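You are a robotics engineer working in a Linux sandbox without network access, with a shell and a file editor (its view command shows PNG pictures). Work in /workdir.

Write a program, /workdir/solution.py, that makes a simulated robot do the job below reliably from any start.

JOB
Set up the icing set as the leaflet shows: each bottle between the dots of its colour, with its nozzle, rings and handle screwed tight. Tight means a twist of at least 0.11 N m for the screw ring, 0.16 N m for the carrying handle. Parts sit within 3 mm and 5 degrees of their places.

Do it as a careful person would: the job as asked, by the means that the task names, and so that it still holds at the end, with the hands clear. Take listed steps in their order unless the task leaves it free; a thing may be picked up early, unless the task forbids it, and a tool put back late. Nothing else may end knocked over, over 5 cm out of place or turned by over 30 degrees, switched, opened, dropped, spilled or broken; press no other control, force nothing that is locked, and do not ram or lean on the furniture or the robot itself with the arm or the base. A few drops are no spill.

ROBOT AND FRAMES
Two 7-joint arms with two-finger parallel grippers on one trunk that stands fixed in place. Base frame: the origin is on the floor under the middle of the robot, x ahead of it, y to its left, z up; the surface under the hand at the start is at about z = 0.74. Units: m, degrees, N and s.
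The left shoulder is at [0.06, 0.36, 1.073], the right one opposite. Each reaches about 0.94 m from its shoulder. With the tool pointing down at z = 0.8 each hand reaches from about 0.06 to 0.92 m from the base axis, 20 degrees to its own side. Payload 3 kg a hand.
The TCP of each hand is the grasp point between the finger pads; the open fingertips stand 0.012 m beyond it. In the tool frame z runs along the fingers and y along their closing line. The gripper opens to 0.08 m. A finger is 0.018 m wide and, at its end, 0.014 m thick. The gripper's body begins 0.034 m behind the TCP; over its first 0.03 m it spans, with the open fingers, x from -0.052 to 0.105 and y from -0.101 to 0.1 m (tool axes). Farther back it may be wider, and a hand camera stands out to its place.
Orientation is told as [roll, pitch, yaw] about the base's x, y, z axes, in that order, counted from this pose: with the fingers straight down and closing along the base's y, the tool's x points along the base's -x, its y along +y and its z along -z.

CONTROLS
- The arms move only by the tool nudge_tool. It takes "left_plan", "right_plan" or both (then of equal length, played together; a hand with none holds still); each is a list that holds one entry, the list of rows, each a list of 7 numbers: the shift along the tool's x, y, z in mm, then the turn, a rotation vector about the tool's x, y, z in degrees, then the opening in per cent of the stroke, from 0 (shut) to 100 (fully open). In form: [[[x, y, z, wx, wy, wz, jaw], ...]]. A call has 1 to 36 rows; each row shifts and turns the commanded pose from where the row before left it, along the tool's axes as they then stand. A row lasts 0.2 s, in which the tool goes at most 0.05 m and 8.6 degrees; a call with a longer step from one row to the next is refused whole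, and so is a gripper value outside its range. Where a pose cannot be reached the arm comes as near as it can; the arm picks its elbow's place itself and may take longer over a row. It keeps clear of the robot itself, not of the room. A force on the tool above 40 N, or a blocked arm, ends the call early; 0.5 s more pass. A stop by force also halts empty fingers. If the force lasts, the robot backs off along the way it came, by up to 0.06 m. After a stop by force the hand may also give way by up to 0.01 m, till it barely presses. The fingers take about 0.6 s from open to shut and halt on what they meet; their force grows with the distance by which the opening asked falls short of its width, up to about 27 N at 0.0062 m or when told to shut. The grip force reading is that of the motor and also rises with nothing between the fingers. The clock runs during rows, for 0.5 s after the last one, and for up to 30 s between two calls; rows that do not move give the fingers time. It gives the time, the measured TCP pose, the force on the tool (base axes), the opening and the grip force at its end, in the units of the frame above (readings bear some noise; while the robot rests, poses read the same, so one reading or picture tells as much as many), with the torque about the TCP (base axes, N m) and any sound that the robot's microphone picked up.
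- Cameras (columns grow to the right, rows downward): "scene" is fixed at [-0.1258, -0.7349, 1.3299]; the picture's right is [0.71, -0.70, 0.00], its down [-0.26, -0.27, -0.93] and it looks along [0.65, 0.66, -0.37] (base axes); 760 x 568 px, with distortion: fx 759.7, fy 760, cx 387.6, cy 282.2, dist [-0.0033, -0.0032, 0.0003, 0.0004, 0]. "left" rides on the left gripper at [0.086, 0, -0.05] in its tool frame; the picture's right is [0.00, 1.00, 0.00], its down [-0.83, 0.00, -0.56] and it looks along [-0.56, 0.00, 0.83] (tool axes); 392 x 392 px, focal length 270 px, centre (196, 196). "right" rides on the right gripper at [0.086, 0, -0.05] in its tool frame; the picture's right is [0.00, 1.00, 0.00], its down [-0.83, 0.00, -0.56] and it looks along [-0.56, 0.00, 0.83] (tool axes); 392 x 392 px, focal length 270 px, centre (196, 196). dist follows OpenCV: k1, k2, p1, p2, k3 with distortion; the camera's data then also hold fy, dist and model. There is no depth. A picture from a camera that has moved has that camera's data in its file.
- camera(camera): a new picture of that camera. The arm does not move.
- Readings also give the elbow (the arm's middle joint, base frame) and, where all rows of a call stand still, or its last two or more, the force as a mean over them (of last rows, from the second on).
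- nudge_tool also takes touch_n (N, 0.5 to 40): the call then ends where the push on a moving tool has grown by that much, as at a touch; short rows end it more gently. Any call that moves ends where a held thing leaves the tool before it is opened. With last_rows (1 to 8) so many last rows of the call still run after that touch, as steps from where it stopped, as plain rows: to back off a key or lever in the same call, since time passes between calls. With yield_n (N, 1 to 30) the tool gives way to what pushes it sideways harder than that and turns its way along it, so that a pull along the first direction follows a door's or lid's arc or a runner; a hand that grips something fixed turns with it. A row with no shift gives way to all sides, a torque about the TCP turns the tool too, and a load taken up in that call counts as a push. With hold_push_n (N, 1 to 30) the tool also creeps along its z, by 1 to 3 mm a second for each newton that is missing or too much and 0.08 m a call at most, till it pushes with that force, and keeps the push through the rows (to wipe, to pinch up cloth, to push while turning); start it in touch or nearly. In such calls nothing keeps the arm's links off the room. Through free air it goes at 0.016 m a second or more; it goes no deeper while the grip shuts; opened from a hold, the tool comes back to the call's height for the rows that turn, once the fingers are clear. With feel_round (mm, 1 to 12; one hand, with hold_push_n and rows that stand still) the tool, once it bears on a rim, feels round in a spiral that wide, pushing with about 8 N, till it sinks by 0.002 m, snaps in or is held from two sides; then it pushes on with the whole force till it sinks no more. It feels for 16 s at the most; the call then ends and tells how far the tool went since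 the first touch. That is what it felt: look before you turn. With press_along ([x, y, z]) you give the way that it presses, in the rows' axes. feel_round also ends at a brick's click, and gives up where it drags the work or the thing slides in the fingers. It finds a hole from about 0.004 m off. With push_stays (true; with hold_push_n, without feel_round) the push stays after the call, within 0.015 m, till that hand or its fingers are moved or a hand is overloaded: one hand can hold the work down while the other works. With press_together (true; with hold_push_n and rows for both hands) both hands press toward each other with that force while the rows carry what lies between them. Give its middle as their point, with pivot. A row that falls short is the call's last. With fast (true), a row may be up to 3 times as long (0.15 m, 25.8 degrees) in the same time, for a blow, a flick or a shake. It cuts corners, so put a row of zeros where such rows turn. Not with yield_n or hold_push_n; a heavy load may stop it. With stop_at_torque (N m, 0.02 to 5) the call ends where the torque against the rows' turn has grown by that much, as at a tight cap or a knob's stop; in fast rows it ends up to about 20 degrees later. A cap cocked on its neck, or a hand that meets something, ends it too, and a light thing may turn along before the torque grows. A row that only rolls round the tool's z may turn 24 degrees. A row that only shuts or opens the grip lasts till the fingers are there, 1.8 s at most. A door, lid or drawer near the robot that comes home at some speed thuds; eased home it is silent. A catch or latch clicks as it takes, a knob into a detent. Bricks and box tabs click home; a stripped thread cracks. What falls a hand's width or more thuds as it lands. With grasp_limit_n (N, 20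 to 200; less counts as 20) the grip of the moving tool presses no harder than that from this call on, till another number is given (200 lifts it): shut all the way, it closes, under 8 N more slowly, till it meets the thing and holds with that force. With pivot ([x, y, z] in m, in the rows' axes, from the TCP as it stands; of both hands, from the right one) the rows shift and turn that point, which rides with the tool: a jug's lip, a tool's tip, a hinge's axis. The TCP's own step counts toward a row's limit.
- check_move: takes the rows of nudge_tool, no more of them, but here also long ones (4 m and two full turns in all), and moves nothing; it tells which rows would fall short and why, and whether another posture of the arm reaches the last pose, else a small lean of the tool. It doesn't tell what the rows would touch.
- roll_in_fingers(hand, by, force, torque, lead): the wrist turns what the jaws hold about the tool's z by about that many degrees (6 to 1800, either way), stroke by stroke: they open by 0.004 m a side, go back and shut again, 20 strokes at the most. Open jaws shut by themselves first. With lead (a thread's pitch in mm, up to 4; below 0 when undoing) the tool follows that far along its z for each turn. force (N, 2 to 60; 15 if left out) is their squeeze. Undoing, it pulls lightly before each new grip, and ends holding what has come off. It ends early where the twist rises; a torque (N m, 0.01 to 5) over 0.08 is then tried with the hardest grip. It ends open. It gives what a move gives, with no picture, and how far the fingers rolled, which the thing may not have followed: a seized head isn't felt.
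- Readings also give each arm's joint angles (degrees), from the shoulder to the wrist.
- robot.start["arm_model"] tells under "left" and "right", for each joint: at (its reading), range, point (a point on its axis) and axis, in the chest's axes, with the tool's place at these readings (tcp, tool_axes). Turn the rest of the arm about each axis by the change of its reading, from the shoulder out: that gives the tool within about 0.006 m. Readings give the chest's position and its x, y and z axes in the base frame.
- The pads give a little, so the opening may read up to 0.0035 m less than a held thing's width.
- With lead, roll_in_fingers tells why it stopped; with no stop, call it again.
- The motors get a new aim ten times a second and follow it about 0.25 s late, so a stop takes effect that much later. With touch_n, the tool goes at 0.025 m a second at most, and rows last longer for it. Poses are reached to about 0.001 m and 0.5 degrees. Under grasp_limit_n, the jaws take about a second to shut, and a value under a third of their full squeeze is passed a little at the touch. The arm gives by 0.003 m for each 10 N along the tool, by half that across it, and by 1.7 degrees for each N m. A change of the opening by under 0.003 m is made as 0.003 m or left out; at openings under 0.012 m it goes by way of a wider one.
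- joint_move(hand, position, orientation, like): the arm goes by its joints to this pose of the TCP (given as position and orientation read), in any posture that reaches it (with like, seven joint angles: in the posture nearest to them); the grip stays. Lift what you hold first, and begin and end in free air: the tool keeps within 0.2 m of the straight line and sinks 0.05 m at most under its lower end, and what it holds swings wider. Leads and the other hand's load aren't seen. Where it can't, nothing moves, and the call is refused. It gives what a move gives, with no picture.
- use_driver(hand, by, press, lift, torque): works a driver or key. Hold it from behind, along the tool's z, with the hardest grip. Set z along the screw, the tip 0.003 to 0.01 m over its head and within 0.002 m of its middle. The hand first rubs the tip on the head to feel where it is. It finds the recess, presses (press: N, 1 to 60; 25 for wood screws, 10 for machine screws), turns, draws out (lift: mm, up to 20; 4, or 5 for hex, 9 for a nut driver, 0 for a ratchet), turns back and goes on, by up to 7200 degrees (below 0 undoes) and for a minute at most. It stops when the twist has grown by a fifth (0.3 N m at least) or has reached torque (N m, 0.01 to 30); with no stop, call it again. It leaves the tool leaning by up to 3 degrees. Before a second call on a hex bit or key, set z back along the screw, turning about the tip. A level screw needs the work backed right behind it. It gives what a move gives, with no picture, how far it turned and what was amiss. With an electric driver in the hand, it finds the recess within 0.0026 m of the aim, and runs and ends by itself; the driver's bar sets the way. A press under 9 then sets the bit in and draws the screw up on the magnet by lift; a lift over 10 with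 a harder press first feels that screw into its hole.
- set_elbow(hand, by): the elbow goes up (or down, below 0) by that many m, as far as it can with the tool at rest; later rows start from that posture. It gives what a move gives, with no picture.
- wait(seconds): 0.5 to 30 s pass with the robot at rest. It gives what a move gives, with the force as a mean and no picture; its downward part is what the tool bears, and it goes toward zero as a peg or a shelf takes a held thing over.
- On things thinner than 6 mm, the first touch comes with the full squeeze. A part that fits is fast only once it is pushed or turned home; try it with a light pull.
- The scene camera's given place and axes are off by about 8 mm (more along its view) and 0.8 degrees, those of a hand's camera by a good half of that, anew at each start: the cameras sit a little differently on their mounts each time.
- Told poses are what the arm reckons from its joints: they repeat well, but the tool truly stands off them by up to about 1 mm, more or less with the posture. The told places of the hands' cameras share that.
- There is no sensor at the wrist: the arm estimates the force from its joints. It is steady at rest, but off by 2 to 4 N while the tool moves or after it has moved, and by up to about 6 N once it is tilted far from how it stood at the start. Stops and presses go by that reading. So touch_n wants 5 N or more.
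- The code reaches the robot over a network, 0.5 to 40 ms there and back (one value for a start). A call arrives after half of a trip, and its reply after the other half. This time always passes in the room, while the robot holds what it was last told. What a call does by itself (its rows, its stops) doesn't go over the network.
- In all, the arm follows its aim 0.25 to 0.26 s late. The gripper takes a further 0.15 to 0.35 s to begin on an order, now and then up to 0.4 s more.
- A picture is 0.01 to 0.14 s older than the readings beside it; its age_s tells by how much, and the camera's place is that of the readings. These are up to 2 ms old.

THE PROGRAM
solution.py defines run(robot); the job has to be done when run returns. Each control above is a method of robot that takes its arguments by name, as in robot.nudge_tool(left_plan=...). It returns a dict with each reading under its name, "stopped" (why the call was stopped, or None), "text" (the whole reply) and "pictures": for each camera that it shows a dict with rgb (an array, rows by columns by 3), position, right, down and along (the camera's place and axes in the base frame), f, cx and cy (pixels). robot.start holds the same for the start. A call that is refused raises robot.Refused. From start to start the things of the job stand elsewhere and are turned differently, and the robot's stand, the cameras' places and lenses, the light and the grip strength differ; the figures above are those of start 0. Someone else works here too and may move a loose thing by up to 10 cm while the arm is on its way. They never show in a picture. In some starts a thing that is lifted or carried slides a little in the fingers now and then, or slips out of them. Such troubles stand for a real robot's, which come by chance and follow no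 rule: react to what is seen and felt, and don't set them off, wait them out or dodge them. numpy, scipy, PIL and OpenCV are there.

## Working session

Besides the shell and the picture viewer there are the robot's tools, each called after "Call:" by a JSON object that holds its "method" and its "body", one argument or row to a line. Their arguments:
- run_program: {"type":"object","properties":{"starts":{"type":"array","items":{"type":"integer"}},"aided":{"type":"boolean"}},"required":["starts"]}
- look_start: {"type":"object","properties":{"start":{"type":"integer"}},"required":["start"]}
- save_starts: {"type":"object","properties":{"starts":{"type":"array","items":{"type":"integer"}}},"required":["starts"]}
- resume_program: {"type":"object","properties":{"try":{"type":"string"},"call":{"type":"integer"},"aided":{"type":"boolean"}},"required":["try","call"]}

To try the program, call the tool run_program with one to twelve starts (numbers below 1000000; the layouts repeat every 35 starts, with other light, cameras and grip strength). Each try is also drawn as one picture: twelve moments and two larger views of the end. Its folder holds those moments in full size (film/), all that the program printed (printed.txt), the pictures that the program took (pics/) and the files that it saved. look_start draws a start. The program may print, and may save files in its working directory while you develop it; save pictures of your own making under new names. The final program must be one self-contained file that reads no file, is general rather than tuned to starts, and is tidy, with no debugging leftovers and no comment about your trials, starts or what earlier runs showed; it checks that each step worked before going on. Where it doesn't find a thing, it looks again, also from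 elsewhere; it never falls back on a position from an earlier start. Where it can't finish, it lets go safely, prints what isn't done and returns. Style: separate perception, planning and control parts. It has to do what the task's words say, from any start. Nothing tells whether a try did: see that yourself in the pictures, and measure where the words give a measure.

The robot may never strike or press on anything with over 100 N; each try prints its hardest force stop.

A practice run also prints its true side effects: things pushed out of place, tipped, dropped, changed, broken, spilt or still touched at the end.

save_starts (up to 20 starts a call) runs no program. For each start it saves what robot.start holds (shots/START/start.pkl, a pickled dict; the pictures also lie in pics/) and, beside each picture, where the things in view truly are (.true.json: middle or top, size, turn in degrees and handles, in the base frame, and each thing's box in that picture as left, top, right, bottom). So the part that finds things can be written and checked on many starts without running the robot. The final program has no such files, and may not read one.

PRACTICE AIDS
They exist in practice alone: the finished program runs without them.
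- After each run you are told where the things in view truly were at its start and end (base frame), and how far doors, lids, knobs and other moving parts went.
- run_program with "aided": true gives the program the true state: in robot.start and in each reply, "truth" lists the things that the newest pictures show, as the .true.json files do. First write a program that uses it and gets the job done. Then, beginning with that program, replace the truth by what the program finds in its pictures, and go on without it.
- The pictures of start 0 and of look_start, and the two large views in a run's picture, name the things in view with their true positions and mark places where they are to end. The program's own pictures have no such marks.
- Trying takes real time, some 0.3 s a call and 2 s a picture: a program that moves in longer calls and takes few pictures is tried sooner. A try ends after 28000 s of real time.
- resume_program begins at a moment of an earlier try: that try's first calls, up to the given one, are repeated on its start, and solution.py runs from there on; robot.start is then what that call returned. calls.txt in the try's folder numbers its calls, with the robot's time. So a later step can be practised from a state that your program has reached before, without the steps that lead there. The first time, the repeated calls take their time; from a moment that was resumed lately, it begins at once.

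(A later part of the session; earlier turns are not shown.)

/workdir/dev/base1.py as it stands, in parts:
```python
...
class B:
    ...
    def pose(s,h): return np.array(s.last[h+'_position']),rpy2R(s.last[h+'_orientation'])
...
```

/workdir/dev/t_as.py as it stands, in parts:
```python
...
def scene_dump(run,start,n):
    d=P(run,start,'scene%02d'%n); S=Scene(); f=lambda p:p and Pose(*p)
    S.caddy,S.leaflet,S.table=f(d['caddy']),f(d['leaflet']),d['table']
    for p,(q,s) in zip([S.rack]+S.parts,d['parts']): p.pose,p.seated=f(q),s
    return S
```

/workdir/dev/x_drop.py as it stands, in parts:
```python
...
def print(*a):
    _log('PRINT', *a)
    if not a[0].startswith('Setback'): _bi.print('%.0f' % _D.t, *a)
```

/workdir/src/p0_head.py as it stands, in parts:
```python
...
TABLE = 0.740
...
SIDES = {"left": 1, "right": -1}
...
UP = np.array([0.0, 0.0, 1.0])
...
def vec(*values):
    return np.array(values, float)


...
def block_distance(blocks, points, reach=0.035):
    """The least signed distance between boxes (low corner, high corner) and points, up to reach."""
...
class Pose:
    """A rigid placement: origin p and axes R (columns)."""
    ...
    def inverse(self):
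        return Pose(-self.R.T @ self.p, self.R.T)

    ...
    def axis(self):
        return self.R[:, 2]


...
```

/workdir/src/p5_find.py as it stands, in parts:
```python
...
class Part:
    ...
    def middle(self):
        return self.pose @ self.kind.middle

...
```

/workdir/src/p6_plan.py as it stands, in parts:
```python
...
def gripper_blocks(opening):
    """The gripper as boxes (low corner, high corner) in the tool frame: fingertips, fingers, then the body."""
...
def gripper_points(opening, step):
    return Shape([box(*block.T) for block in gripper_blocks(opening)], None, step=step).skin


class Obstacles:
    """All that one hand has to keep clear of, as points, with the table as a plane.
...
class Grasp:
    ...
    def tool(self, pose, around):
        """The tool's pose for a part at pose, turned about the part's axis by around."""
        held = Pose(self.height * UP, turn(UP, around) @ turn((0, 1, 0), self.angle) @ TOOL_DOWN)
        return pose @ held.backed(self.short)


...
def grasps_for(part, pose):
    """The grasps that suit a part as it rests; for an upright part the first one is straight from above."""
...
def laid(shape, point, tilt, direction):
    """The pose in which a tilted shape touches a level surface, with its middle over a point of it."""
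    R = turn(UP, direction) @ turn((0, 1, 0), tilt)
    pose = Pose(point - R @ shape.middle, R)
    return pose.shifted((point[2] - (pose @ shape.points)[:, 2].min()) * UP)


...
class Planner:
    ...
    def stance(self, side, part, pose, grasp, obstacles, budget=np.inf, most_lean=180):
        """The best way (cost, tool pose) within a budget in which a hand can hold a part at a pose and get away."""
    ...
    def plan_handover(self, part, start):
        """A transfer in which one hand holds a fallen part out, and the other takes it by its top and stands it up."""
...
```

```bash
cd /workdir; ./L 22 79 469 840 230 | grep -E "plan|handover|TRUE|PRINT|==|--|held|touch_n" | cut -c1-220 | head -120
```

```text
 469.2 == set_down
 470.1 TRUE silver star nozzle [0.401,0.06,0.792] yaw 136.0 tilt 106 was [0.401,0.062,0.748]
 470.1 held silver nozzle 56 sup 0.54 base moved [-1.9,-0.6,0.0] turn [0.0,-1.5,0.0] at [0.4022,0.0596,0.7916] tilt 107.5 err [1.2,-0.4,-0.4] tilt 106
 474.7 #221 nudge r 15 {touch_n: 6} [0.4164,0.0611,0.7526] [0.0,1.0,0.0] F [1.0,1.8,0.5] op 0.0222 STOP stopped in row 15 (right hand): TOUCH 
 477.1 == search silver nozzle
 485.3 TRUE silver star nozzle [0.399,0.061,0.748] yaw 132.0 tilt 104 was [0.401,0.06,0.792]
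 531.7 -- inspect silver nozzle
 547.7 handover silver nozzle 2.2s None
 547.7 plan silver nozzle 0.5s (right,cost 1.16,[0.003,106.0,0.037,0.004],[0.415,0.061,0.756],[0.48,4.11,22.52,47.46],[0.417,0.06,0.761],[0.47,0.0,22.2,49.66])
 547.7 handover silver nozzle 4.0s (left,cost 3.64,[0.003,136.0,0.037,0.004],[0.44,0.1,0.98],[0.26,-0.72,0.64],[0.42,-83.26,105.32,-66.65],[0.47,69.1,50.78,-150.51])
 547.7 -- relay silver nozzle
 547.7 -- take silver nozzle
 568.6 == search silver nozzle
 582.2 -- inspect silver nozzle
 596.1 handover silver nozzle 1.6s None
 596.1 plan silver nozzle 0.3s (right,cost 1.13,[0.003,-106.0,0.037,0.004],[0.416,0.061,0.757],[0.47,3.64,21.05,-131.81],[0.417,0.06,0.761],[0.47,0.0,22.2,-130.34])
 596.1 handover silver nozzle 4.4s (left,cost 3.64,[0.003,136.0,0.037,0.004],[0.44,0.1,0.98],[0.26,-0.72,0.64],[0.42,-83.26,105.32,-66.65],[0.47,69.1,50.78,-150.51])
 596.1 -- relay silver nozzle
 596.1 -- take silver nozzle
 624.6 #276 nudge r 15 {touch_n: 12} [0.4167,0.0599,0.7547] [-3.0,-0.0,177.0] F [0.2,0.6,0.6] op 0.0367 
 626.9 == set_down
 628.0 TRUE silver star nozzle [0.399,0.059,0.793] yaw 129.0 tilt 105 was [0.399,0.061,0.748]
 628.0 held silver nozzle 74 sup 0.81 base moved [-0.4,0.2,-1.7] turn [-0.0,-0.2,-0.1] at [0.3994,0.0592,0.7944] tilt 106.0 err [0.4,0.2,1.4] tilt 105
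 632.5 #282 nudge r 15 {touch_n: 6} [0.418,0.0606,0.7547] [0.0,0.0,-180.0] F [1.0,-0.2,0.0] op 0.0222 STOP stopped in row 15 (right hand): TOUCH 
 634.9 == search silver nozzle
 646.2 TRUE silver star nozzle [0.4,0.063,0.749] yaw 116.0 tilt 105 was [0.399,0.059,0.793]
 649.9 -- inspect silver nozzle
 662.9 handover silver nozzle 8.4s (right,cost 3.03,[0.003,136.0,0.037,0.004],[0.52,-0.1,0.88],[0.0,0.77,0.64],[0.51,77.07,96.34,47.86],[0.5,-91.86,36.49,10.64])
 662.9 -- relay silver nozzle
 662.9 -- take silver nozzle
 684.5 handover silver nozzle 2.5s None
 684.5 plan silver nozzle 0.5s (left,cost 1.23,[0.003,106.0,0.037,0.004],[0.416,0.065,0.757],[0.4,0.55,14.96,-46.81],[0.417,0.06,0.761],[0.39,0.0,13.25,-40.06])
 684.5 handover silver nozzle 6.4s (left,cost 3.64,[0.003,136.0,0.037,0.004],[0.44,0.1,0.98],[0.26,-0.72,0.64],[0.42,-83.26,105.32,-66.65],[0.47,69.1,50.78,-150.51])
 684.5 -- relay silver nozzle
 684.5 -- take silver nozzle
 706.5 #306 nudge l 15 {touch_n: 12} [0.4167,0.0645,0.754] [3.0,0.0,7.0] F [-1.3,-0.1,1.5] op 0.037 
 708.7 == set_down
 709.9 TRUE silver star nozzle [0.401,0.06,0.793] yaw 106.0 tilt 105 was [0.4,0.063,0.749]
 709.9 held silver nozzle 81 sup 0.58 base moved [-1.3,-0.3,0.3] turn [0.1,1.1,-0.7] at [0.4016,0.0598,0.7923] tilt 105.1 err [0.6,-0.2,-0.7] tilt 105
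 714.4 #312 nudge l 15 {touch_n: 6} [0.4166,0.0595,0.7532] [0.0,-1.0,-0.0] F [0.6,-1.3,1.7] op 0.0225 STOP stopped in row 15 (left hand): TOUCH 
 716.8 == search silver nozzle
 718.3 TRUE silver star nozzle [0.399,0.061,0.748] yaw 105.0 tilt 104 was [0.401,0.06,0.793]
 722.0 -- inspect silver nozzle
 735.9 handover silver nozzle 2.6s None
 735.9 plan silver nozzle 0.5s (right,cost 1.07,[0.003,106.0,0.037,0.004],[0.415,0.062,0.757],[0.48,3.22,25.73,44.54],[0.417,0.06,0.761],[0.47,0.0,22.2,49.66])
 735.9 handover silver nozzle 6.3s (left,cost 3.64,[0.003,136.0,0.037,0.004],[0.44,0.1,0.98],[0.26,-0.72,0.64],[0.42,-83.26,105.32,-66.65],[0.47,69.1,50.78,-150.51])
 735.9 -- relay silver nozzle
 735.9 -- take silver nozzle
 766.1 #329 nudge r 15 {touch_n: 12} [0.4142,0.0605,0.7534] [-2.0,2.0,2.0] F [-1.9,0.5,3.0] op 0.037 
 768.3 == set_down
 769.2 TRUE silver star nozzle [0.401,0.06,0.792] yaw 104.0 tilt 107 was [0.399,0.061,0.748]
 769.2 held silver nozzle 87 sup 0.60 base moved [-1.7,-0.3,0.0] turn [-0.1,-0.5,0.4] at [0.4016,0.0591,0.792] tilt 106.6 err [0.6,-0.9,-0.0] tilt 107
 773.9 #335 nudge r 15 {touch_n: 6} [0.4147,0.0596,0.7527] [-0.0,0.0,0.0] F [0.7,0.0,-0.3] op 0.0225 STOP stopped in row 15 (right hand): TOUCH 
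 776.3 == search silver nozzle
 784.5 TRUE silver star nozzle [0.399,0.06,0.748] yaw 103.0 tilt 104 was [0.401,0.06,0.792]
 788.2 -- inspect silver nozzle
 801.8 handover silver nozzle 2.0s None
 801.8 plan silver nozzle 0.4s (right,cost 1.26,[0.003,106.0,0.037,0.004],[0.415,0.06,0.757],[0.48,6.44,24.96,43.59],[0.417,0.06,0.761],[0.47,0.0,22.2,49.66])
 801.8 handover silver nozzle 4.0s (left,cost 3.64,[0.003,136.0,0.037,0.004],[0.44,0.1,0.98],[0.26,-0.72,0.64],[0.42,-83.26,105.32,-66.65],[0.47,69.1,50.78,-150.51])
 801.8 -- relay silver nozzle
 801.8 -- take silver nozzle
 826.2 #354 nudge r 15 {touch_n: 12} [0.4143,0.0591,0.7536] [1.0,6.0,-1.0] F [0.8,0.3,0.6] op 0.0375 
 828.2 == set_down
 829.3 TRUE silver star nozzle [0.4,0.061,0.769] yaw 46.0 tilt 3 was [0.399,0.06,0.748]
 829.3 PRINT Setback: the silver nozzle left the fingers.
 829.7 #359 nudge r 1 [0.4158,0.0601,0.7982] [-0.0,-0.0,0.0] F [2.4,0.4,-0.8] op 0.0 STOP stopped in row 1 (right hand): the held thing left the tool; the commanded pose is now the measured one 
 832.1 == search silver nozzle
 839.1 TRUE silver star nozzle [0.365,0.06,0.749] yaw 109.0 tilt 105 was [0.4,0.061,0.769]
```

```bash
cd /workdir; cat dev/t_as.py dev/t_pl.py dev/lib.py dev/ed.py; cat dev/t_mc.py
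```

```text
from lib import *
import time
def scene_dump(run,start,n):
    d=P(run,start,'scene%02d'%n); S=Scene(); f=lambda p:p and Pose(*p)
    S.caddy,S.leaflet,S.table=f(d['caddy']),f(d['leaflet']),d['table']
    for p,(q,s) in zip([S.rack]+S.parts,d['parts']): p.pose,p.seated=f(q),s
    return S
from t_as import *
d=lambda m:m and (m.side,round(m.cost,1),m.pushing,m.first.p.round(3).tolist(),(m.last.p-m.first.p).round(3).tolist(),int(angle_between(m.first.axis,-UP)))
for a in sys.argv[1:]:
    run,st,dump,idx=map(int,a.split(':')); S=scene_dump(run,st,dump); part=S.parts[idx]; Pl=Planner(S); t0=time.time()
    print(a,part.middle.round(3),d(Pl.plan_stroke(part)),'%.0fs'%(time.time()-t0))
import sys,glob; sys.path.insert(0,'/workdir')
from mont import *
for f in sorted(glob.glob('/workdir/src/p*.py')): exec(compile(open(f).read(),f,'exec'))
R0=np.diag([-1.,1,-1])
S11=[35,38,43,47,49,55,60,61,62,69]
def toolof(S,h): return Pose(S[h+'_position'],Rotation.from_euler('xyz',S[h+'_orientation'],degrees=True).as_matrix()@R0)
def handof(p):
    S=p['state']; return min(('left','right'),key=lambda h:np.linalg.norm(np.array(S[h+'_position'])-p['position']))
def mkview(p,cal):
    h=handof(p); S=p['state']; v=View(p,toolof(S,h),S[h+'_opening'],cal[:6] if h=='left' else cal[6:12]); v.truth=p.get('truth'); v.hand=h; return v
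def draw(v,items,f=3,crop=None,gamma=.7):
    im=cv2.resize((255*(v.rgb/255)**gamma).astype(np.uint8),None,fx=f,fy=f,interpolation=cv2.INTER_CUBIC); U=[]
    for k,(sh,pose) in enumerate(items):
        X,N=sh.outline(pose,v); uv=(v.project(pose@X)+.5)*f-.5; U.append(uv)
        for u in uv:
            if 0<=u[0]<392*f-1 and 0<=u[1]<392*f-1: im[int(round(u[1])),int(round(u[0]))]=(255,0,0); im[int(round(u[1])),min(int(round(u[0]))+1,392*f-1)]=(255,255,0)
    if crop:
        c=(np.vstack(U).min(0)+np.vstack(U).max(0))/2; im=cv2.getRectSubPix(im,(crop,crop),(float(round(c[0]))+.5,float(round(c[1]))+.5))
    return np.ascontiguousarray(im[::-1,::-1])
def true_poses(truth):
    out=[]
    for t in truth:
        n=t['name']; c=np.array(t['centre'])
        sh=BOTTLE if 'bottle' in n else RING if 'ring' in n else HANDLE if 'handle' in n else NOZZLE if 'nozzle' in n and 'rack' not in n else None
        if sh is None or t['tilt']>5: continue
        out.append((n,sh,Pose(vec(c[0],c[1],t['foot_top_z'][0]),turn(UP,t['yaw']))))
    return out
def V(run,start,n):
    d=P(run,start,'v%03d'%n); m=d['mount']
    if not np.any(m):
        f='/workdir/runs/%03d_start%d/mount_%s.pkl'%(run,start,d['side'])
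        if os.path.exists(f): m=pickle.load(open(f,'rb'))
    v=View(d['pic'],Pose(*d['tool']),d['opening'],m); v.truth=d['truth']; v.n=n; v.side=d['side']; v.load=d['load']; return v
def sheet(run,start,ns,f=1.0,c=4,out='a'):
    save(out,grid([lab(flip(P(run,start,'v%03d'%n)['pic']['rgb'],f),n) for n in ns],c))
def tr(v,key): return [t for t in v.truth if key in t['name']]
def sub(f,a,b,n=1):
    f='/workdir/'+f; s=open(f).read(); assert s.count(a)>=1,(f,a); assert n==0 or s.count(a)==n,(f,a,s.count(a)); open(f,'w').write(s.replace(a,b))
def between(f,a,b,new):
    f='/workdir/'+f; s=open(f).read(); assert s.count(a)==1,(f,a,s.count(a)); i=s.index(a); j=s.index(b,i+1); open(f,'w').write(s[:i]+new+s[j:])
from t_plan import *
import multiprocessing as mp
LAY=[int(x) for x in os.listdir('/workdir/shots') if x.isdigit()]
def make(seed,kind):
    rng=np.random.default_rng(seed)
    while True:
        n=rng.choice(LAY); S=scene_of(n)
        if not(any(p.pose is None for p in S.parts) or S.caddy is None or S.leaflet is None or S.rack.pose is None): break
    steps=[(S.bottles[c],lambda c=c:S.pocket(c)) for c in COLOURS]+[(S.nozzles[c],lambda c=c:S.on_neck(c,NECK_TOP-SPIGOT)) for c in COLOURS]+[(r,lambda c=c:S.on_neck(c,RING_SEAT)) for r,c in zip(S.rings,COLOURS)]+[(S.handle,lambda:S.on_stud(0))]
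    k={'bottle':0,'nozzle':3,'ring':6,'handle':9}[kind]+(rng.integers(3) if kind!='handle' else 0)
    for p,g in steps[:k]: p.pose=g(); p.seated=True
    part,goal=steps[k][0],steps[k][1](); p0=part.pose.p
    while True:
        c=p0+unit((goal.p-p0)*vec(1,1,0))*rng.uniform(0,.1)+rng.normal(0,.05,3); c[2]=TABLE
        tilt={'bottle':90,'nozzle':106,'handle':87.5,'ring':rng.choice([0,180,180,90])}[kind]
        pose=laid(part.shape,c+S.floor_under(c)*UP,tilt,rng.uniform(0,360))
        if not S.on_table(c,.01): continue
        things=np.vstack([q@sh.skin for sh,q in S.solids(part)]); things=things[things[:,2]>c[2]+S.floor_under(c)+.002]
        if block_distance(part.shape.boxes,pose.inverse()@things)>0 and not S.clashes(part,pose): break
    part.pose=pose; return n,S,part,goal
def one(a):
    seed,kind=a; n,S,part,goal=make(seed,kind); Pl=Planner(S); out=[]; t0=time.time(); st=kind in('ring','handle'); p0=part.middle.round(3).tolist(); ok=False
    def relay(p,m):
        g=m.onward.goal if m.onward else m.goal
        if p.kind.name=='ring' and abs(g.axis[2])<.95: g=laid(p.shape,vec(*g.p[:2],TABLE),0 if g.axis[2]>0 else 180,0)
        p.pose=g
    for _ in range(10):
        direct=Pl.plan(part,[(0,goal)],st) if part.pose.axis[2]>.5 else None; move=direct
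        if direct is None or direct.cost>3.3:
            detour=Pl.plan_relay(part); move=detour if detour and (direct is None or detour.cost+1.5<direct.cost) else direct
            move=move or Pl.plan_stroke(part)
            if move is None or move.cost>3.3:
                o=Pl.plan_clearing(part,move.cost if move else np.inf)
                if o: relay(o,Pl.plan_relay(o)); out.append('clear:'+o.kind.name); continue
        if move is None: out.append('NOWAY'); break
        if move is direct: out.append('take%.0f'%move.cost); ok=True; break
        elif isinstance(move,Move): relay(part,move); out.append(('ho' if move.onward else 'up' if is_upright(move.goal) else 'lay')+'%.0f'%move.cost)
        else:
            m=move; part.pose=m.goal; out.append(('dragP' if m.pushing else 'drag')+'%.0f'%(100*np.linalg.norm(m.last.p-m.first.p)))
            c=vec(*part.middle[:2],TABLE); part.pose=part.pose.shifted(UP*(TABLE+S.floor_under(c)-(part.pose@part.shape.points)[:,2].min()))
    return ok,seed,int(n),p0,out,time.time()-t0
if __name__=='__main__':
    kind=sys.argv[1]; N=eval(sys.argv[2])
    with mp.Pool(2) as p: R=p.map(one,[(s,kind) for s in N],1)
    for r in R:
        if not r[0] or len(r[4])>3 or "dragP" in str(r[4]): print(*r[:4],*r[4],'%.0fs'%r[5])
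    print(kind,sum(r[0] for r in R),'of',len(R),'drag in',sum(any('drag' in x for x in r[4]) for r in R),'clear in',sum(any('clear' in x for x in r[4]) for r in R),'mean %.0fs'%np.mean([r[5] for r in R]))
```

```bash
cd /workdir/dev; export OMP_NUM_THREADS=1 OPENBLAS_NUM_THREADS=1; cat > t_x.py <<'E'
from t_as import *
S=scene_dump(22,79,12); part=S.parts[9]; Pl=Planner(S)
print(part.name,part.middle.round(3),part.pose.axis.round(2))
origin=Pose(0*UP); top=grasps_for(part,origin)[0]; top.opening=top.width+.011
approach=gripper_blocks(top.opening)-np.array([Pl.HOVER*UP,0*UP])
for grasp in grasps_for(part,part.pose):
  for around in (90,270):
    holds=grasp.tool(origin,0),top.tool(origin,around)
    giver=holds[1].inverse()@holds[0]@gripper_points(grasp.width,.005)
    gaps=[block_distance(b,giver) for b in (approach,gripper_blocks(top.width))]
    if min(gaps)>0.0015 and grasp.angle>0 and around==90: print(grasp.key,around,np.round(gaps,4))
for direction in range(0,360,30):
    st=laid(part.shape,vec(.40,.06,TABLE),105,direction); out=[]
    for side in SIDES:
        ob=Obstacles(S,side,part)
        for grasp in grasps_for(part,st):
            if abs(grasp.angle)>=129 and grasp.height<.01:
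                c,t=Pl.stance(side,part,st,grasp,ob,8.,45)
                if t: out.append((side[0],grasp.angle,round(c,1)))
    m=Pl.plan_handover(part,st)
    print(direction,out,m and (m.side,round(m.cost,1),m.grasp.key))
E
python t_x.py
```

```text
silver nozzle [0.402 0.062 0.749] [-0.97 -0.05 -0.24]
(0.003, 136, 0.037, 0.004) 90 [0.0078 0.0044]
(0.003, 150, 0.037, 0.004) 90 [0.008 0.004]
(0.003, 165, 0.037, 0.004) 90 [0.0064 0.0026]
(0.003, 180, 0.037, 0.004) 90 [0.0058 0.0034]
0 [('l', 129, np.float64(2.8)), ('l', 136, np.float64(2.6)), ('r', 129, np.float64(2.2)), ('r', 136, np.float64(2.1))] ('right', np.float64(1.8), (0.003, -113, 0.037, 0.004))
30 [('l', 129, np.float64(1.7)), ('l', 136, np.float64(1.5)), ('r', 136, np.float64(2.8))] ('left', np.float64(1.5), (0.003, 136, 0.037, 0.004))
60 [('l', 129, np.float64(0.8)), ('l', 136, np.float64(0.9)), ('r', 129, np.float64(3.2))] ('left', np.float64(1.0), (0.003, 136, 0.037, 0.004))
90 [('l', 129, np.float64(0.8)), ('l', 136, np.float64(0.9)), ('r', 129, np.float64(2.9)), ('r', 136, np.float64(2.8))] ('left', np.float64(1.0), (0.003, 136, 0.037, 0.004))
120 [('l', 129, np.float64(0.8)), ('l', 136, np.float64(1.0)), ('r', 129, np.float64(1.5)), ('r', 136, np.float64(1.4))] ('left', np.float64(1.0), (0.003, 136, 0.037, 0.004))
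150 [('l', 129, np.float64(0.8)), ('r', 129, np.float64(0.9))] ('right', np.float64(2.3), (0.003, -113, 0.037, 0.004))
180 [('l', 129, np.float64(0.8)), ('r', 129, np.float64(0.9))] None
210 [('l', 129, np.float64(0.9)), ('r', 129, np.float64(0.8))] None
240 [('l', 129, np.float64(2.2)), ('l', 136, np.float64(3.7)), ('r', 129, np.float64(1.5)), ('r', 136, np.float64(3.4))] ('right', np.float64(1.8), (0.003, -113, 0.037, 0.004))
270 [('l', 129, np.float64(2.7)), ('l', 136, np.float64(2.4)), ('r', 129, np.float64(0.8)), ('r', 136, np.float64(0.9))] ('right', np.float64(1.0), (0.003, 136, 0.037, 0.004))
300 [('l', 136, np.float64(3.6)), ('r', 129, np.float64(0.7)), ('r', 136, np.float64(0.9))] ('right', np.float64(1.0), (0.003, 136, 0.037, 0.004))
330 [('r', 129, np.float64(1.0)), ('r', 136, np.float64(0.9))] ('right', np.float64(1.0), (0.003, 136, 0.037, 0.004))
```

```bash
cd /workdir; grep -n "PRINT" runs/022_start79/log.txt | cut -c1-140 | head -20; grep -h "fell short" runs/02[0-2]_*/log.txt | wc -l; for s in 97 74; do grep -B4 -A2 "fell short" runs/022_start$s/log.txt | sed -e 's/ j[-0-9,]* / /' -e "s/'//g" -e 's/, /,/g' -e 's/  */ /g' | cut -c1-170; done
```

```text
53:  78.1 PRINT Setback: stopped in row 3 (left hand): the held thing left the tool; the commanded pose is now the measured one.
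232: 246.7 PRINT Setback: stopped in row 14 (right hand): the held thing left the tool; the commanded pose is now the measured one.
286: 307.4 PRINT Setback: stopped in row 3 (left hand): the held thing left the tool; the commanded pose is now the measured one.
347: 380.4 PRINT Setback: the left arm fell short.
665: 829.3 PRINT Setback: the silver nozzle left the fingers.
706: 889.8 PRINT Setback: stopped in row 10 (right hand): the held thing left the tool; the commanded pose is now the measured one.
886:1246.0 PRINT Setback: the right arm fell short.
891:1252.4 PRINT Setback: stopped in row 23 (right hand): the force on the tool passed its limit at 44 N (the readings are from after the st
896:1254.3 PRINT Setback: stopped in row 3 (right hand): the force on the tool passed its limit at 40 N (the readings are from after the sto
901:1256.3 PRINT Setback: stopped in row 3 (right hand): the force on the tool passed its limit at 44 N (the readings are from after the sto
906:1258.3 PRINT Setback: stopped in row 4 (right hand): the force on the tool passed its limit at 63 N (the readings are from after the sto
911:1260.4 PRINT Setback: stopped in row 4 (right hand): the force on the tool passed its limit at 46 N (the readings are from after the sto
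917:1268.0 PRINT Not done: the chocolate bottle has no tight ring; the handle is not tight on the caddy.
8
 200.0 #103 nudge r 3 [0.8263,-0.1614,0.81] [-0.0,-14.0,20.0] F [-0.3,-0.1,0.4] op 0.0342 
 203.3 #104 nudge r 14 {touch_n: 12} [0.8361,-0.1574,0.7785] [0.0,-14.0,20.0] F [-1.6,-1.1,6.5] op 0.0344 
 204.2 #105 nudge r 2 [0.8361,-0.1575,0.7783] [0.0,-14.0,20.0] F [-1.5,-1.4,6.0] op 0.0344 
 205.2 #106 nudge r 2 {touch_n: 12} [0.836,-0.1571,0.7773] [0.0,-14.0,20.0] F [-3.5,-1.5,13.6] op 0.0346 
 205.2 PRINT Setback: the right arm fell short.
 205.9 #107 nudge r 1 [0.8361,-0.1571,0.7773] [0.0,-14.0,20.0] F [-3.2,-1.2,13.6] op 0.0346 
 207.3 #108 nudge r 4 [0.8117,-0.1662,0.863] [-0.0,-13.0,20.0] F [-0.3,-0.2,-4.4] op 0.0342 
--
 215.6 #113 nudge r 3 [0.8345,-0.1577,0.8114] [0.0,-7.0,21.0] F [1.4,-0.2,-0.9] op 0.0342 
 218.9 #114 nudge r 14 {touch_n: 12} [0.8417,-0.1561,0.7781] [-0.0,-8.0,21.0] F [-2.3,-1.2,9.1] op 0.0346 
 219.9 #115 nudge r 2 [0.8417,-0.1561,0.7781] [-0.0,-8.0,21.0] F [-2.4,-1.3,9.1] op 0.0346 
 220.9 #116 nudge r 2 {touch_n: 12} [0.8407,-0.156,0.7774] [-1.0,-8.0,20.0] F [-1.3,-3.3,16.0] op 0.0347 
 220.9 PRINT Setback: the right arm fell short.
 221.6 #117 nudge r 1 [0.8404,-0.1561,0.7774] [-1.0,-7.0,21.0] F [-0.4,-1.4,16.5] op 0.0346 
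 222.9 #118 nudge r 4 [0.8272,-0.1603,0.8639] [0.0,-6.0,20.0] F [-0.8,1.2,-1.9] op 0.0342 
 223.8 #119 nudge r 2 [0.8272,-0.1603,0.864] [0.0,-6.0,20.0] F [-0.7,1.7,-2.4] op 0.0342 
 223.8 PRINT Setback: the right arm fell short.
 223.8 == seat_nozzle chocolate
 223.8 plan silver nozzle 2.1s (right,cost 4.83,[0.0257,28.0,0.034,0.0],[0.839,-0.156,0.773],[0.65,3.03,13.2,-185.62],[0.718,0.208,0.866],[0.7,-16.89,37.08,-146.84])
--
 674.0 #225 nudge r 3 [0.857,-0.1865,0.8096] [-10.0,-4.0,98.0] F [1.9,0.5,0.3] op 0.0246 
 677.7 #226 nudge r 16 {touch_n: 12} [0.8655,-0.1833,0.7703] [-10.0,-4.0,98.0] F [-2.2,-0.3,7.6] op 0.0248 
 678.6 #227 nudge r 2 [0.8655,-0.1833,0.7703] [-10.0,-3.0,98.0] F [-1.9,-0.4,7.6] op 0.0246 
 679.6 #228 nudge r 2 {touch_n: 12} [0.8655,-0.1833,0.7702] [-10.0,-3.0,98.0] F [-5.4,-2.3,17.1] op 0.025 
 679.6 PRINT Setback: the right arm fell short.
 680.4 #229 nudge r 1 [0.8655,-0.1833,0.7702] [-10.0,-3.0,98.0] F [-5.0,-1.9,16.8] op 0.025 
 681.8 #230 nudge r 4 [0.8474,-0.1906,0.8561] [-10.0,-3.0,98.0] F [0.4,-0.2,-1.3] op 0.0246 
 682.8 #231 nudge r 2 [0.8475,-0.1906,0.8561] [-10.0,-3.0,98.0] F [0.5,-0.4,-1.7] op 0.0246 
 682.8 PRINT Setback: the right arm fell short.
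 682.8 == screw_handle
 682.8 plan handle 3.9s None
 573.3 #182 nudge r 3 [0.7564,-0.1523,0.8075] [0.0,-0.0,-39.0] F [-1.3,0.7,-0.6] op 0.0251 
 577.0 #183 nudge r 16 {touch_n: 12} [0.7572,-0.1516,0.7668] [0.0,-0.0,-39.0] F [-4.3,0.0,10.2] op 0.0246 
 577.9 #184 nudge r 2 [0.7572,-0.1516,0.7668] [0.0,-0.0,-39.0] F [-4.3,-0.1,10.3] op 0.0246 
 578.9 #185 nudge r 2 {touch_n: 12} [0.7575,-0.1515,0.7668] [0.0,-0.0,-39.0] F [-6.2,-0.2,18.3] op 0.0246 
 578.9 PRINT Setback: the right arm fell short.
 579.6 #186 nudge r 1 [0.7575,-0.1515,0.7668] [0.0,-0.0,-39.0] F [-6.2,-0.3,18.5] op 0.0246 
 580.9 #187 nudge r 4 [0.7551,-0.1519,0.855] [0.0,-0.0,-39.0] F [-1.5,-0.7,-1.3] op 0.0251 
```

```bash
cd /workdir; ./L 22 97 165 260 200 | grep -v "^ *[0-9.]* #[0-9]* nudge [lr] [0-9]* \[" | head -50; ./L 22 79 1225 1256 200
```

```text
 167.5 #83 nudge r 4 {hold_push_n: 8,feel_round: 4} [0.6445,0.1498,0.8683] [-0.0,-5.0,80.0] F [0.7,-2.6,-0.4] op 0.0158 STOP stopped in row 4 (right hand): it sank and bears again,or is held from two 
 167.5 INSERTED gold nozzle [0.4,1.2,-0.1]
 169.9 TRUE gold round nozzle [0.644,0.15,0.861] yaw -54.0 tilt 0 was [0.642,0.15,0.889]
 169.9 refit gold nozzle [23] sup 0.90 seen 1.00 moved [0.3,1.1,-1.7] at [0.6449,0.1505,0.8593] tilt 0.1 err [0.9,0.5,-1.7] tilt 0
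 169.9 == seat_nozzle green
 169.9 plan blue nozzle 1.9s (right,cost 1.14,[0.0246,-14.0,0.034,0.0],[0.817,-0.106,0.772],[0.68,-11.02,38.79,37.49],[0.733,0.113,0.865],[0.69,-1.78,46.19,6.39])
 169.9 -- take blue nozzle
 175.2 refit handle [24] sup 0.80 seen 0.58 moved [-1.3,-3.4,5.6] at [0.8657,-0.1982,0.7564] tilt 90.9 err [4.7,-3.2,-4.6] tilt 93
 175.2 refit silver nozzle [24] sup 0.60 seen 0.83 moved [1.2,-0.4,-0.1] at [0.8358,-0.1584,0.7676] tilt 0.0 err [0.8,-1.4,0.6] tilt 0
 175.2 refit blue nozzle [24] sup 0.88 seen 0.87 moved [0.5,-0.2,-0.3] at [0.8173,-0.1063,0.7672] tilt 0.1 err [1.3,-1.3,0.2] tilt 0
 179.9 #91 nudge r 14 {touch_n: 12} [0.8171,-0.1065,0.7721] [0.0,-14.0,-10.0] F [0.2,0.1,0.2] op 0.0339 
 182.5 -- insert
 186.6 TRUE blue leaf nozzle [0.732,0.114,0.89] yaw -30.0 tilt 0 was [0.816,-0.105,0.767]
 186.6 held blue nozzle 25 sup 0.68 base moved [-1.8,-0.1,0.1] turn [-0.0,-2.3,-0.0] at [0.7337,0.1142,0.8901] tilt 2.4 err [1.7,0.2,0.1] tilt 0
 186.6 refit green bottle [25] sup 0.83 seen 0.85 moved [1.2,1.1,0.2] at [0.7341,0.1145,0.7984] tilt 0.1 err [1.1,-0.5,-0.6] tilt 0 yaw -0.5
 189.8 #97 nudge r 6 {touch_n: 6} [0.7341,0.1146,0.8659] [-0.0,-12.0,30.0] F [0.6,0.0,0.9] op 0.0163 STOP stopped in row 6 (right hand): TOUCH 
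 189.8 INSERTED blue nozzle [0.8,0.5,0.5]
 192.2 TRUE blue leaf nozzle [0.733,0.115,0.861] yaw -30.0 tilt 0 was [0.732,0.114,0.89]
 192.2 refit blue nozzle [26] sup 0.88 seen 0.89 moved [0.5,0.7,-0.4] at [0.7347,0.1152,0.8602] tilt 0.0 err [1.7,0.2,-0.8] tilt 0
 192.2 == seat_nozzle chocolate
 192.2 plan silver nozzle 2.3s (right,cost 4.39,[0.0257,28.0,0.034,0.0],[0.835,-0.158,0.773],[0.65,2.97,12.19,-185.59],[0.718,0.208,0.866],[0.7,-16.89,37.08,-146.84])
 192.2 plan silver nozzle 1.9s (right,cost 2.03,[0.0246,-14.0,0.034,0.0],[0.835,-0.158,0.772],[0.68,2.39,35.54,-7.49],[0.4,0.1,0.765],[0.52,20.49,37.4,-135.75])
 192.2 DUMP 1 relay
 192.2 -- relay silver nozzle
 192.2 -- take silver nozzle
 198.6 refit handle [27] sup 0.69 seen 0.60 moved [-3.6,-1.0,5.0] at [0.8638,-0.1957,0.7564] tilt 90.4 err [2.8,-0.7,-4.6] tilt 93
 198.6 refit silver nozzle [27] sup 0.60 seen 0.86 moved [0.6,0.4,0.2] at [0.8353,-0.1577,0.7678] tilt 0.1 err [0.3,-0.7,0.8] tilt 0
 203.3 #104 nudge r 14 {touch_n: 12} [0.8361,-0.1574,0.7785] [0.0,-14.0,20.0] F [-1.6,-1.1,6.5] op 0.0344 
 205.2 #106 nudge r 2 {touch_n: 12} [0.836,-0.1571,0.7773] [0.0,-14.0,20.0] F [-3.5,-1.5,13.6] op 0.0346 
 205.2 PRINT Setback: the right arm fell short.
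 209.1 == seat_nozzle chocolate
 209.1 plan silver nozzle 2.3s (right,cost 4.45,[0.0257,28.0,0.034,0.0],[0.835,-0.158,0.773],[0.65,-2.08,12.23,-175.94],[0.718,0.208,0.866],[0.7,-16.89,37.08,-146.84])
 209.1 plan silver nozzle 1.8s (right,cost 2.30,[0.0241,-7.0,0.034,0.0],[0.835,-0.158,0.771],[0.7,1.06,49.12,-6.75],[0.4,0.1,0.764],[0.51,6.81,34.06,-152.84])
 209.1 DUMP 2 relay
 209.1 -- relay silver nozzle
 209.1 -- take silver nozzle
 214.3 TRUE silver star nozzle [0.839,-0.156,0.767] yaw -71.0 tilt 0 was [0.835,-0.157,0.767]
 214.3 TRUE nozzle rack [0.831,-0.132,0.753] yaw -71.0 tilt 0 was [0.826,-0.133,0.753]
 214.3 refit handle [28] sup 0.54 seen 0.84 moved [0.3,-0.3,5.1] at [0.865,-0.1955,0.7564] tilt 90.5 err [2.0,-0.5,-5.6] tilt 94
 214.3 refit silver nozzle [28] sup 0.63 seen 0.92 moved [4.1,1.6,0.2] at [0.8394,-0.1561,0.768] tilt 0.1 err [0.4,-0.1,1.0] tilt 0
 218.9 #114 nudge r 14 {touch_n: 12} [0.8417,-0.1561,0.7781] [-0.0,-8.0,21.0] F [-2.3,-1.2,9.1] op 0.0346 
 220.9 #116 nudge r 2 {touch_n: 12} [0.8407,-0.156,0.7774] [-1.0,-8.0,20.0] F [-1.3,-3.3,16.0] op 0.0347 
 220.9 PRINT Setback: the right arm fell short.
 223.8 PRINT Setback: the right arm fell short.
 223.8 == seat_nozzle chocolate
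 223.8 plan silver nozzle 2.1s (right,cost 4.83,[0.0257,28.0,0.034,0.0],[0.839,-0.156,0.773],[0.65,3.03,13.2,-185.62],[0.718,0.208,0.866],[0.7,-16.89,37.08,-146.84])
 223.8 plan silver nozzle 1.9s (right,cost 3.04,[0.0252,-21.0,0.034,0.0],[0.839,-0.156,0.773],[0.66,4.96,24.68,-9.79],[0.4,-0.04,0.765],[0.44,32.2,35.59,-148.92])
 223.8 DUMP 3 relay
 223.8 -- relay silver nozzle
 223.8 -- take silver nozzle
1226.5 #485 nudge r 13 [0.6318,-0.2113,0.8551] [-0.0,0.0,60.0] F [0.4,-0.2,-1.5] op 0.0503 
1226.5 refit rack [115] sup 0.95 seen 0.91 moved [0.5,2.1,-0.9] at [0.7338,-0.1435,0.7516] tilt 0.3 err [1.8,1.5,-1.4] tilt 0
1226.5 refit ring [115] sup 0.89 seen 1.00 moved [0.1,-0.3,-0.2] at [0.6315,-0.2102,0.7463] tilt 0.2 err [-0.5,-1.2,-0.7] tilt 0
1227.7 #487 nudge r 3 [0.6315,-0.211,0.795] [-0.0,0.0,60.0] F [-1.0,1.4,-0.9] op 0.0473 
1231.0 #488 nudge r 14 {touch_n: 12} [0.632,-0.2109,0.754] [-0.0,0.0,60.0] F [0.0,0.5,0.0] op 0.0473 
1232.7 #489 nudge r 1 [0.6321,-0.2113,0.7541] [0.0,0.0,60.0] F [0.4,-0.1,0.1] op 0.0328 
1233.8 #490 nudge r 3 [0.632,-0.2108,0.7848] [0.0,0.0,60.0] F [0.9,0.7,-0.4] op 0.0328 
1233.8 -- insert
1239.6 #491 nudge r 24 [0.6366,0.1545,0.9087] [0.0,-0.0,90.0] F [0.6,0.1,1.6] op 0.0328 
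1239.6 held ring 116 sup 0.65 base moved [-0.9,-0.1,-0.3] turn [0.1,0.5,-0.0] at [0.6367,0.1561,0.9012] tilt 0.4 err [0.7,0.1,-0.8] tilt 0
1239.6 refit chocolate bottle [116] sup 0.79 seen 0.33 moved [-0.0,-0.2,-0.1] at [0.6346,0.1556,0.7991] tilt 0.1 err [-0.4,-0.4,0.1] tilt 0 yaw -0.8
1240.5 #493 nudge r 1 [0.6353,0.1536,0.9016] [0.0,-0.0,90.0] F [0.3,0.6,1.1] op 0.0328 
1244.2 #494 nudge r 16 {touch_n: 6} [0.6353,0.1548,0.8591] [0.0,-1.0,90.0] F [0.2,2.3,5.8] op 0.0328 
1245.1 #495 nudge r 2 [0.6354,0.1547,0.8591] [0.0,-1.0,90.0] F [0.3,2.2,5.6] op 0.0328 
1246.0 #496 nudge r 2 {touch_n: 6} [0.6353,0.1549,0.8591] [0.0,-1.0,90.0] F [1.1,3.4,9.3] op 0.0328 
1246.0 PRINT Setback: the right arm fell short.
1246.8 #497 nudge r 1 [0.6353,0.1549,0.8591] [0.0,-1.0,90.0] F [1.1,3.4,9.1] op 0.0328 
1246.8 -- put_aside
1246.8 == set_down
1252.4 #498 nudge r 23 [0.403,0.0425,0.8477] [-0.0,-1.0,90.0] F [1.0,1.2,1.7] op 0.032 STOP stopped in row 23 (right hand): the force on the tool passed its limit at 44 N (the readings are from after 
1252.4 PRINT Setback: stopped in row 23 (right hand): the force on the tool passed its limit at 44 N (the readings are from after the stop); the commanded pose is now the measured one.
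1253.1 #499 nudge r 1 [0.4029,0.0422,0.8477] [-0.0,-1.0,90.0] F [0.9,1.6,0.8] op 0.032 {stops so far: 1,the hardest at 44 N}
1253.1 -- put_aside
1253.1 == set_down
1254.3 #500 nudge r 4 [0.4028,0.0449,0.8468] [-1.0,-1.0,90.0] F [0.6,1.5,1.2] op 0.032 STOP stopped in row 3 (right hand): the force on the tool passed its limit at 40 N (the readings are from after t
1254.3 PRINT Setback: stopped in row 3 (right hand): the force on the tool passed its limit at 40 N (the readings are from after the stop); the commanded pose is now the measured one.
1255.0 #501 nudge r 1 [0.4027,0.0448,0.8468] [-1.0,-1.0,90.0] F [0.6,0.9,0.8] op 0.032 {stops so far: 2,the hardest at 44 N}
1255.0 -- put_aside
1255.0 == set_down
```

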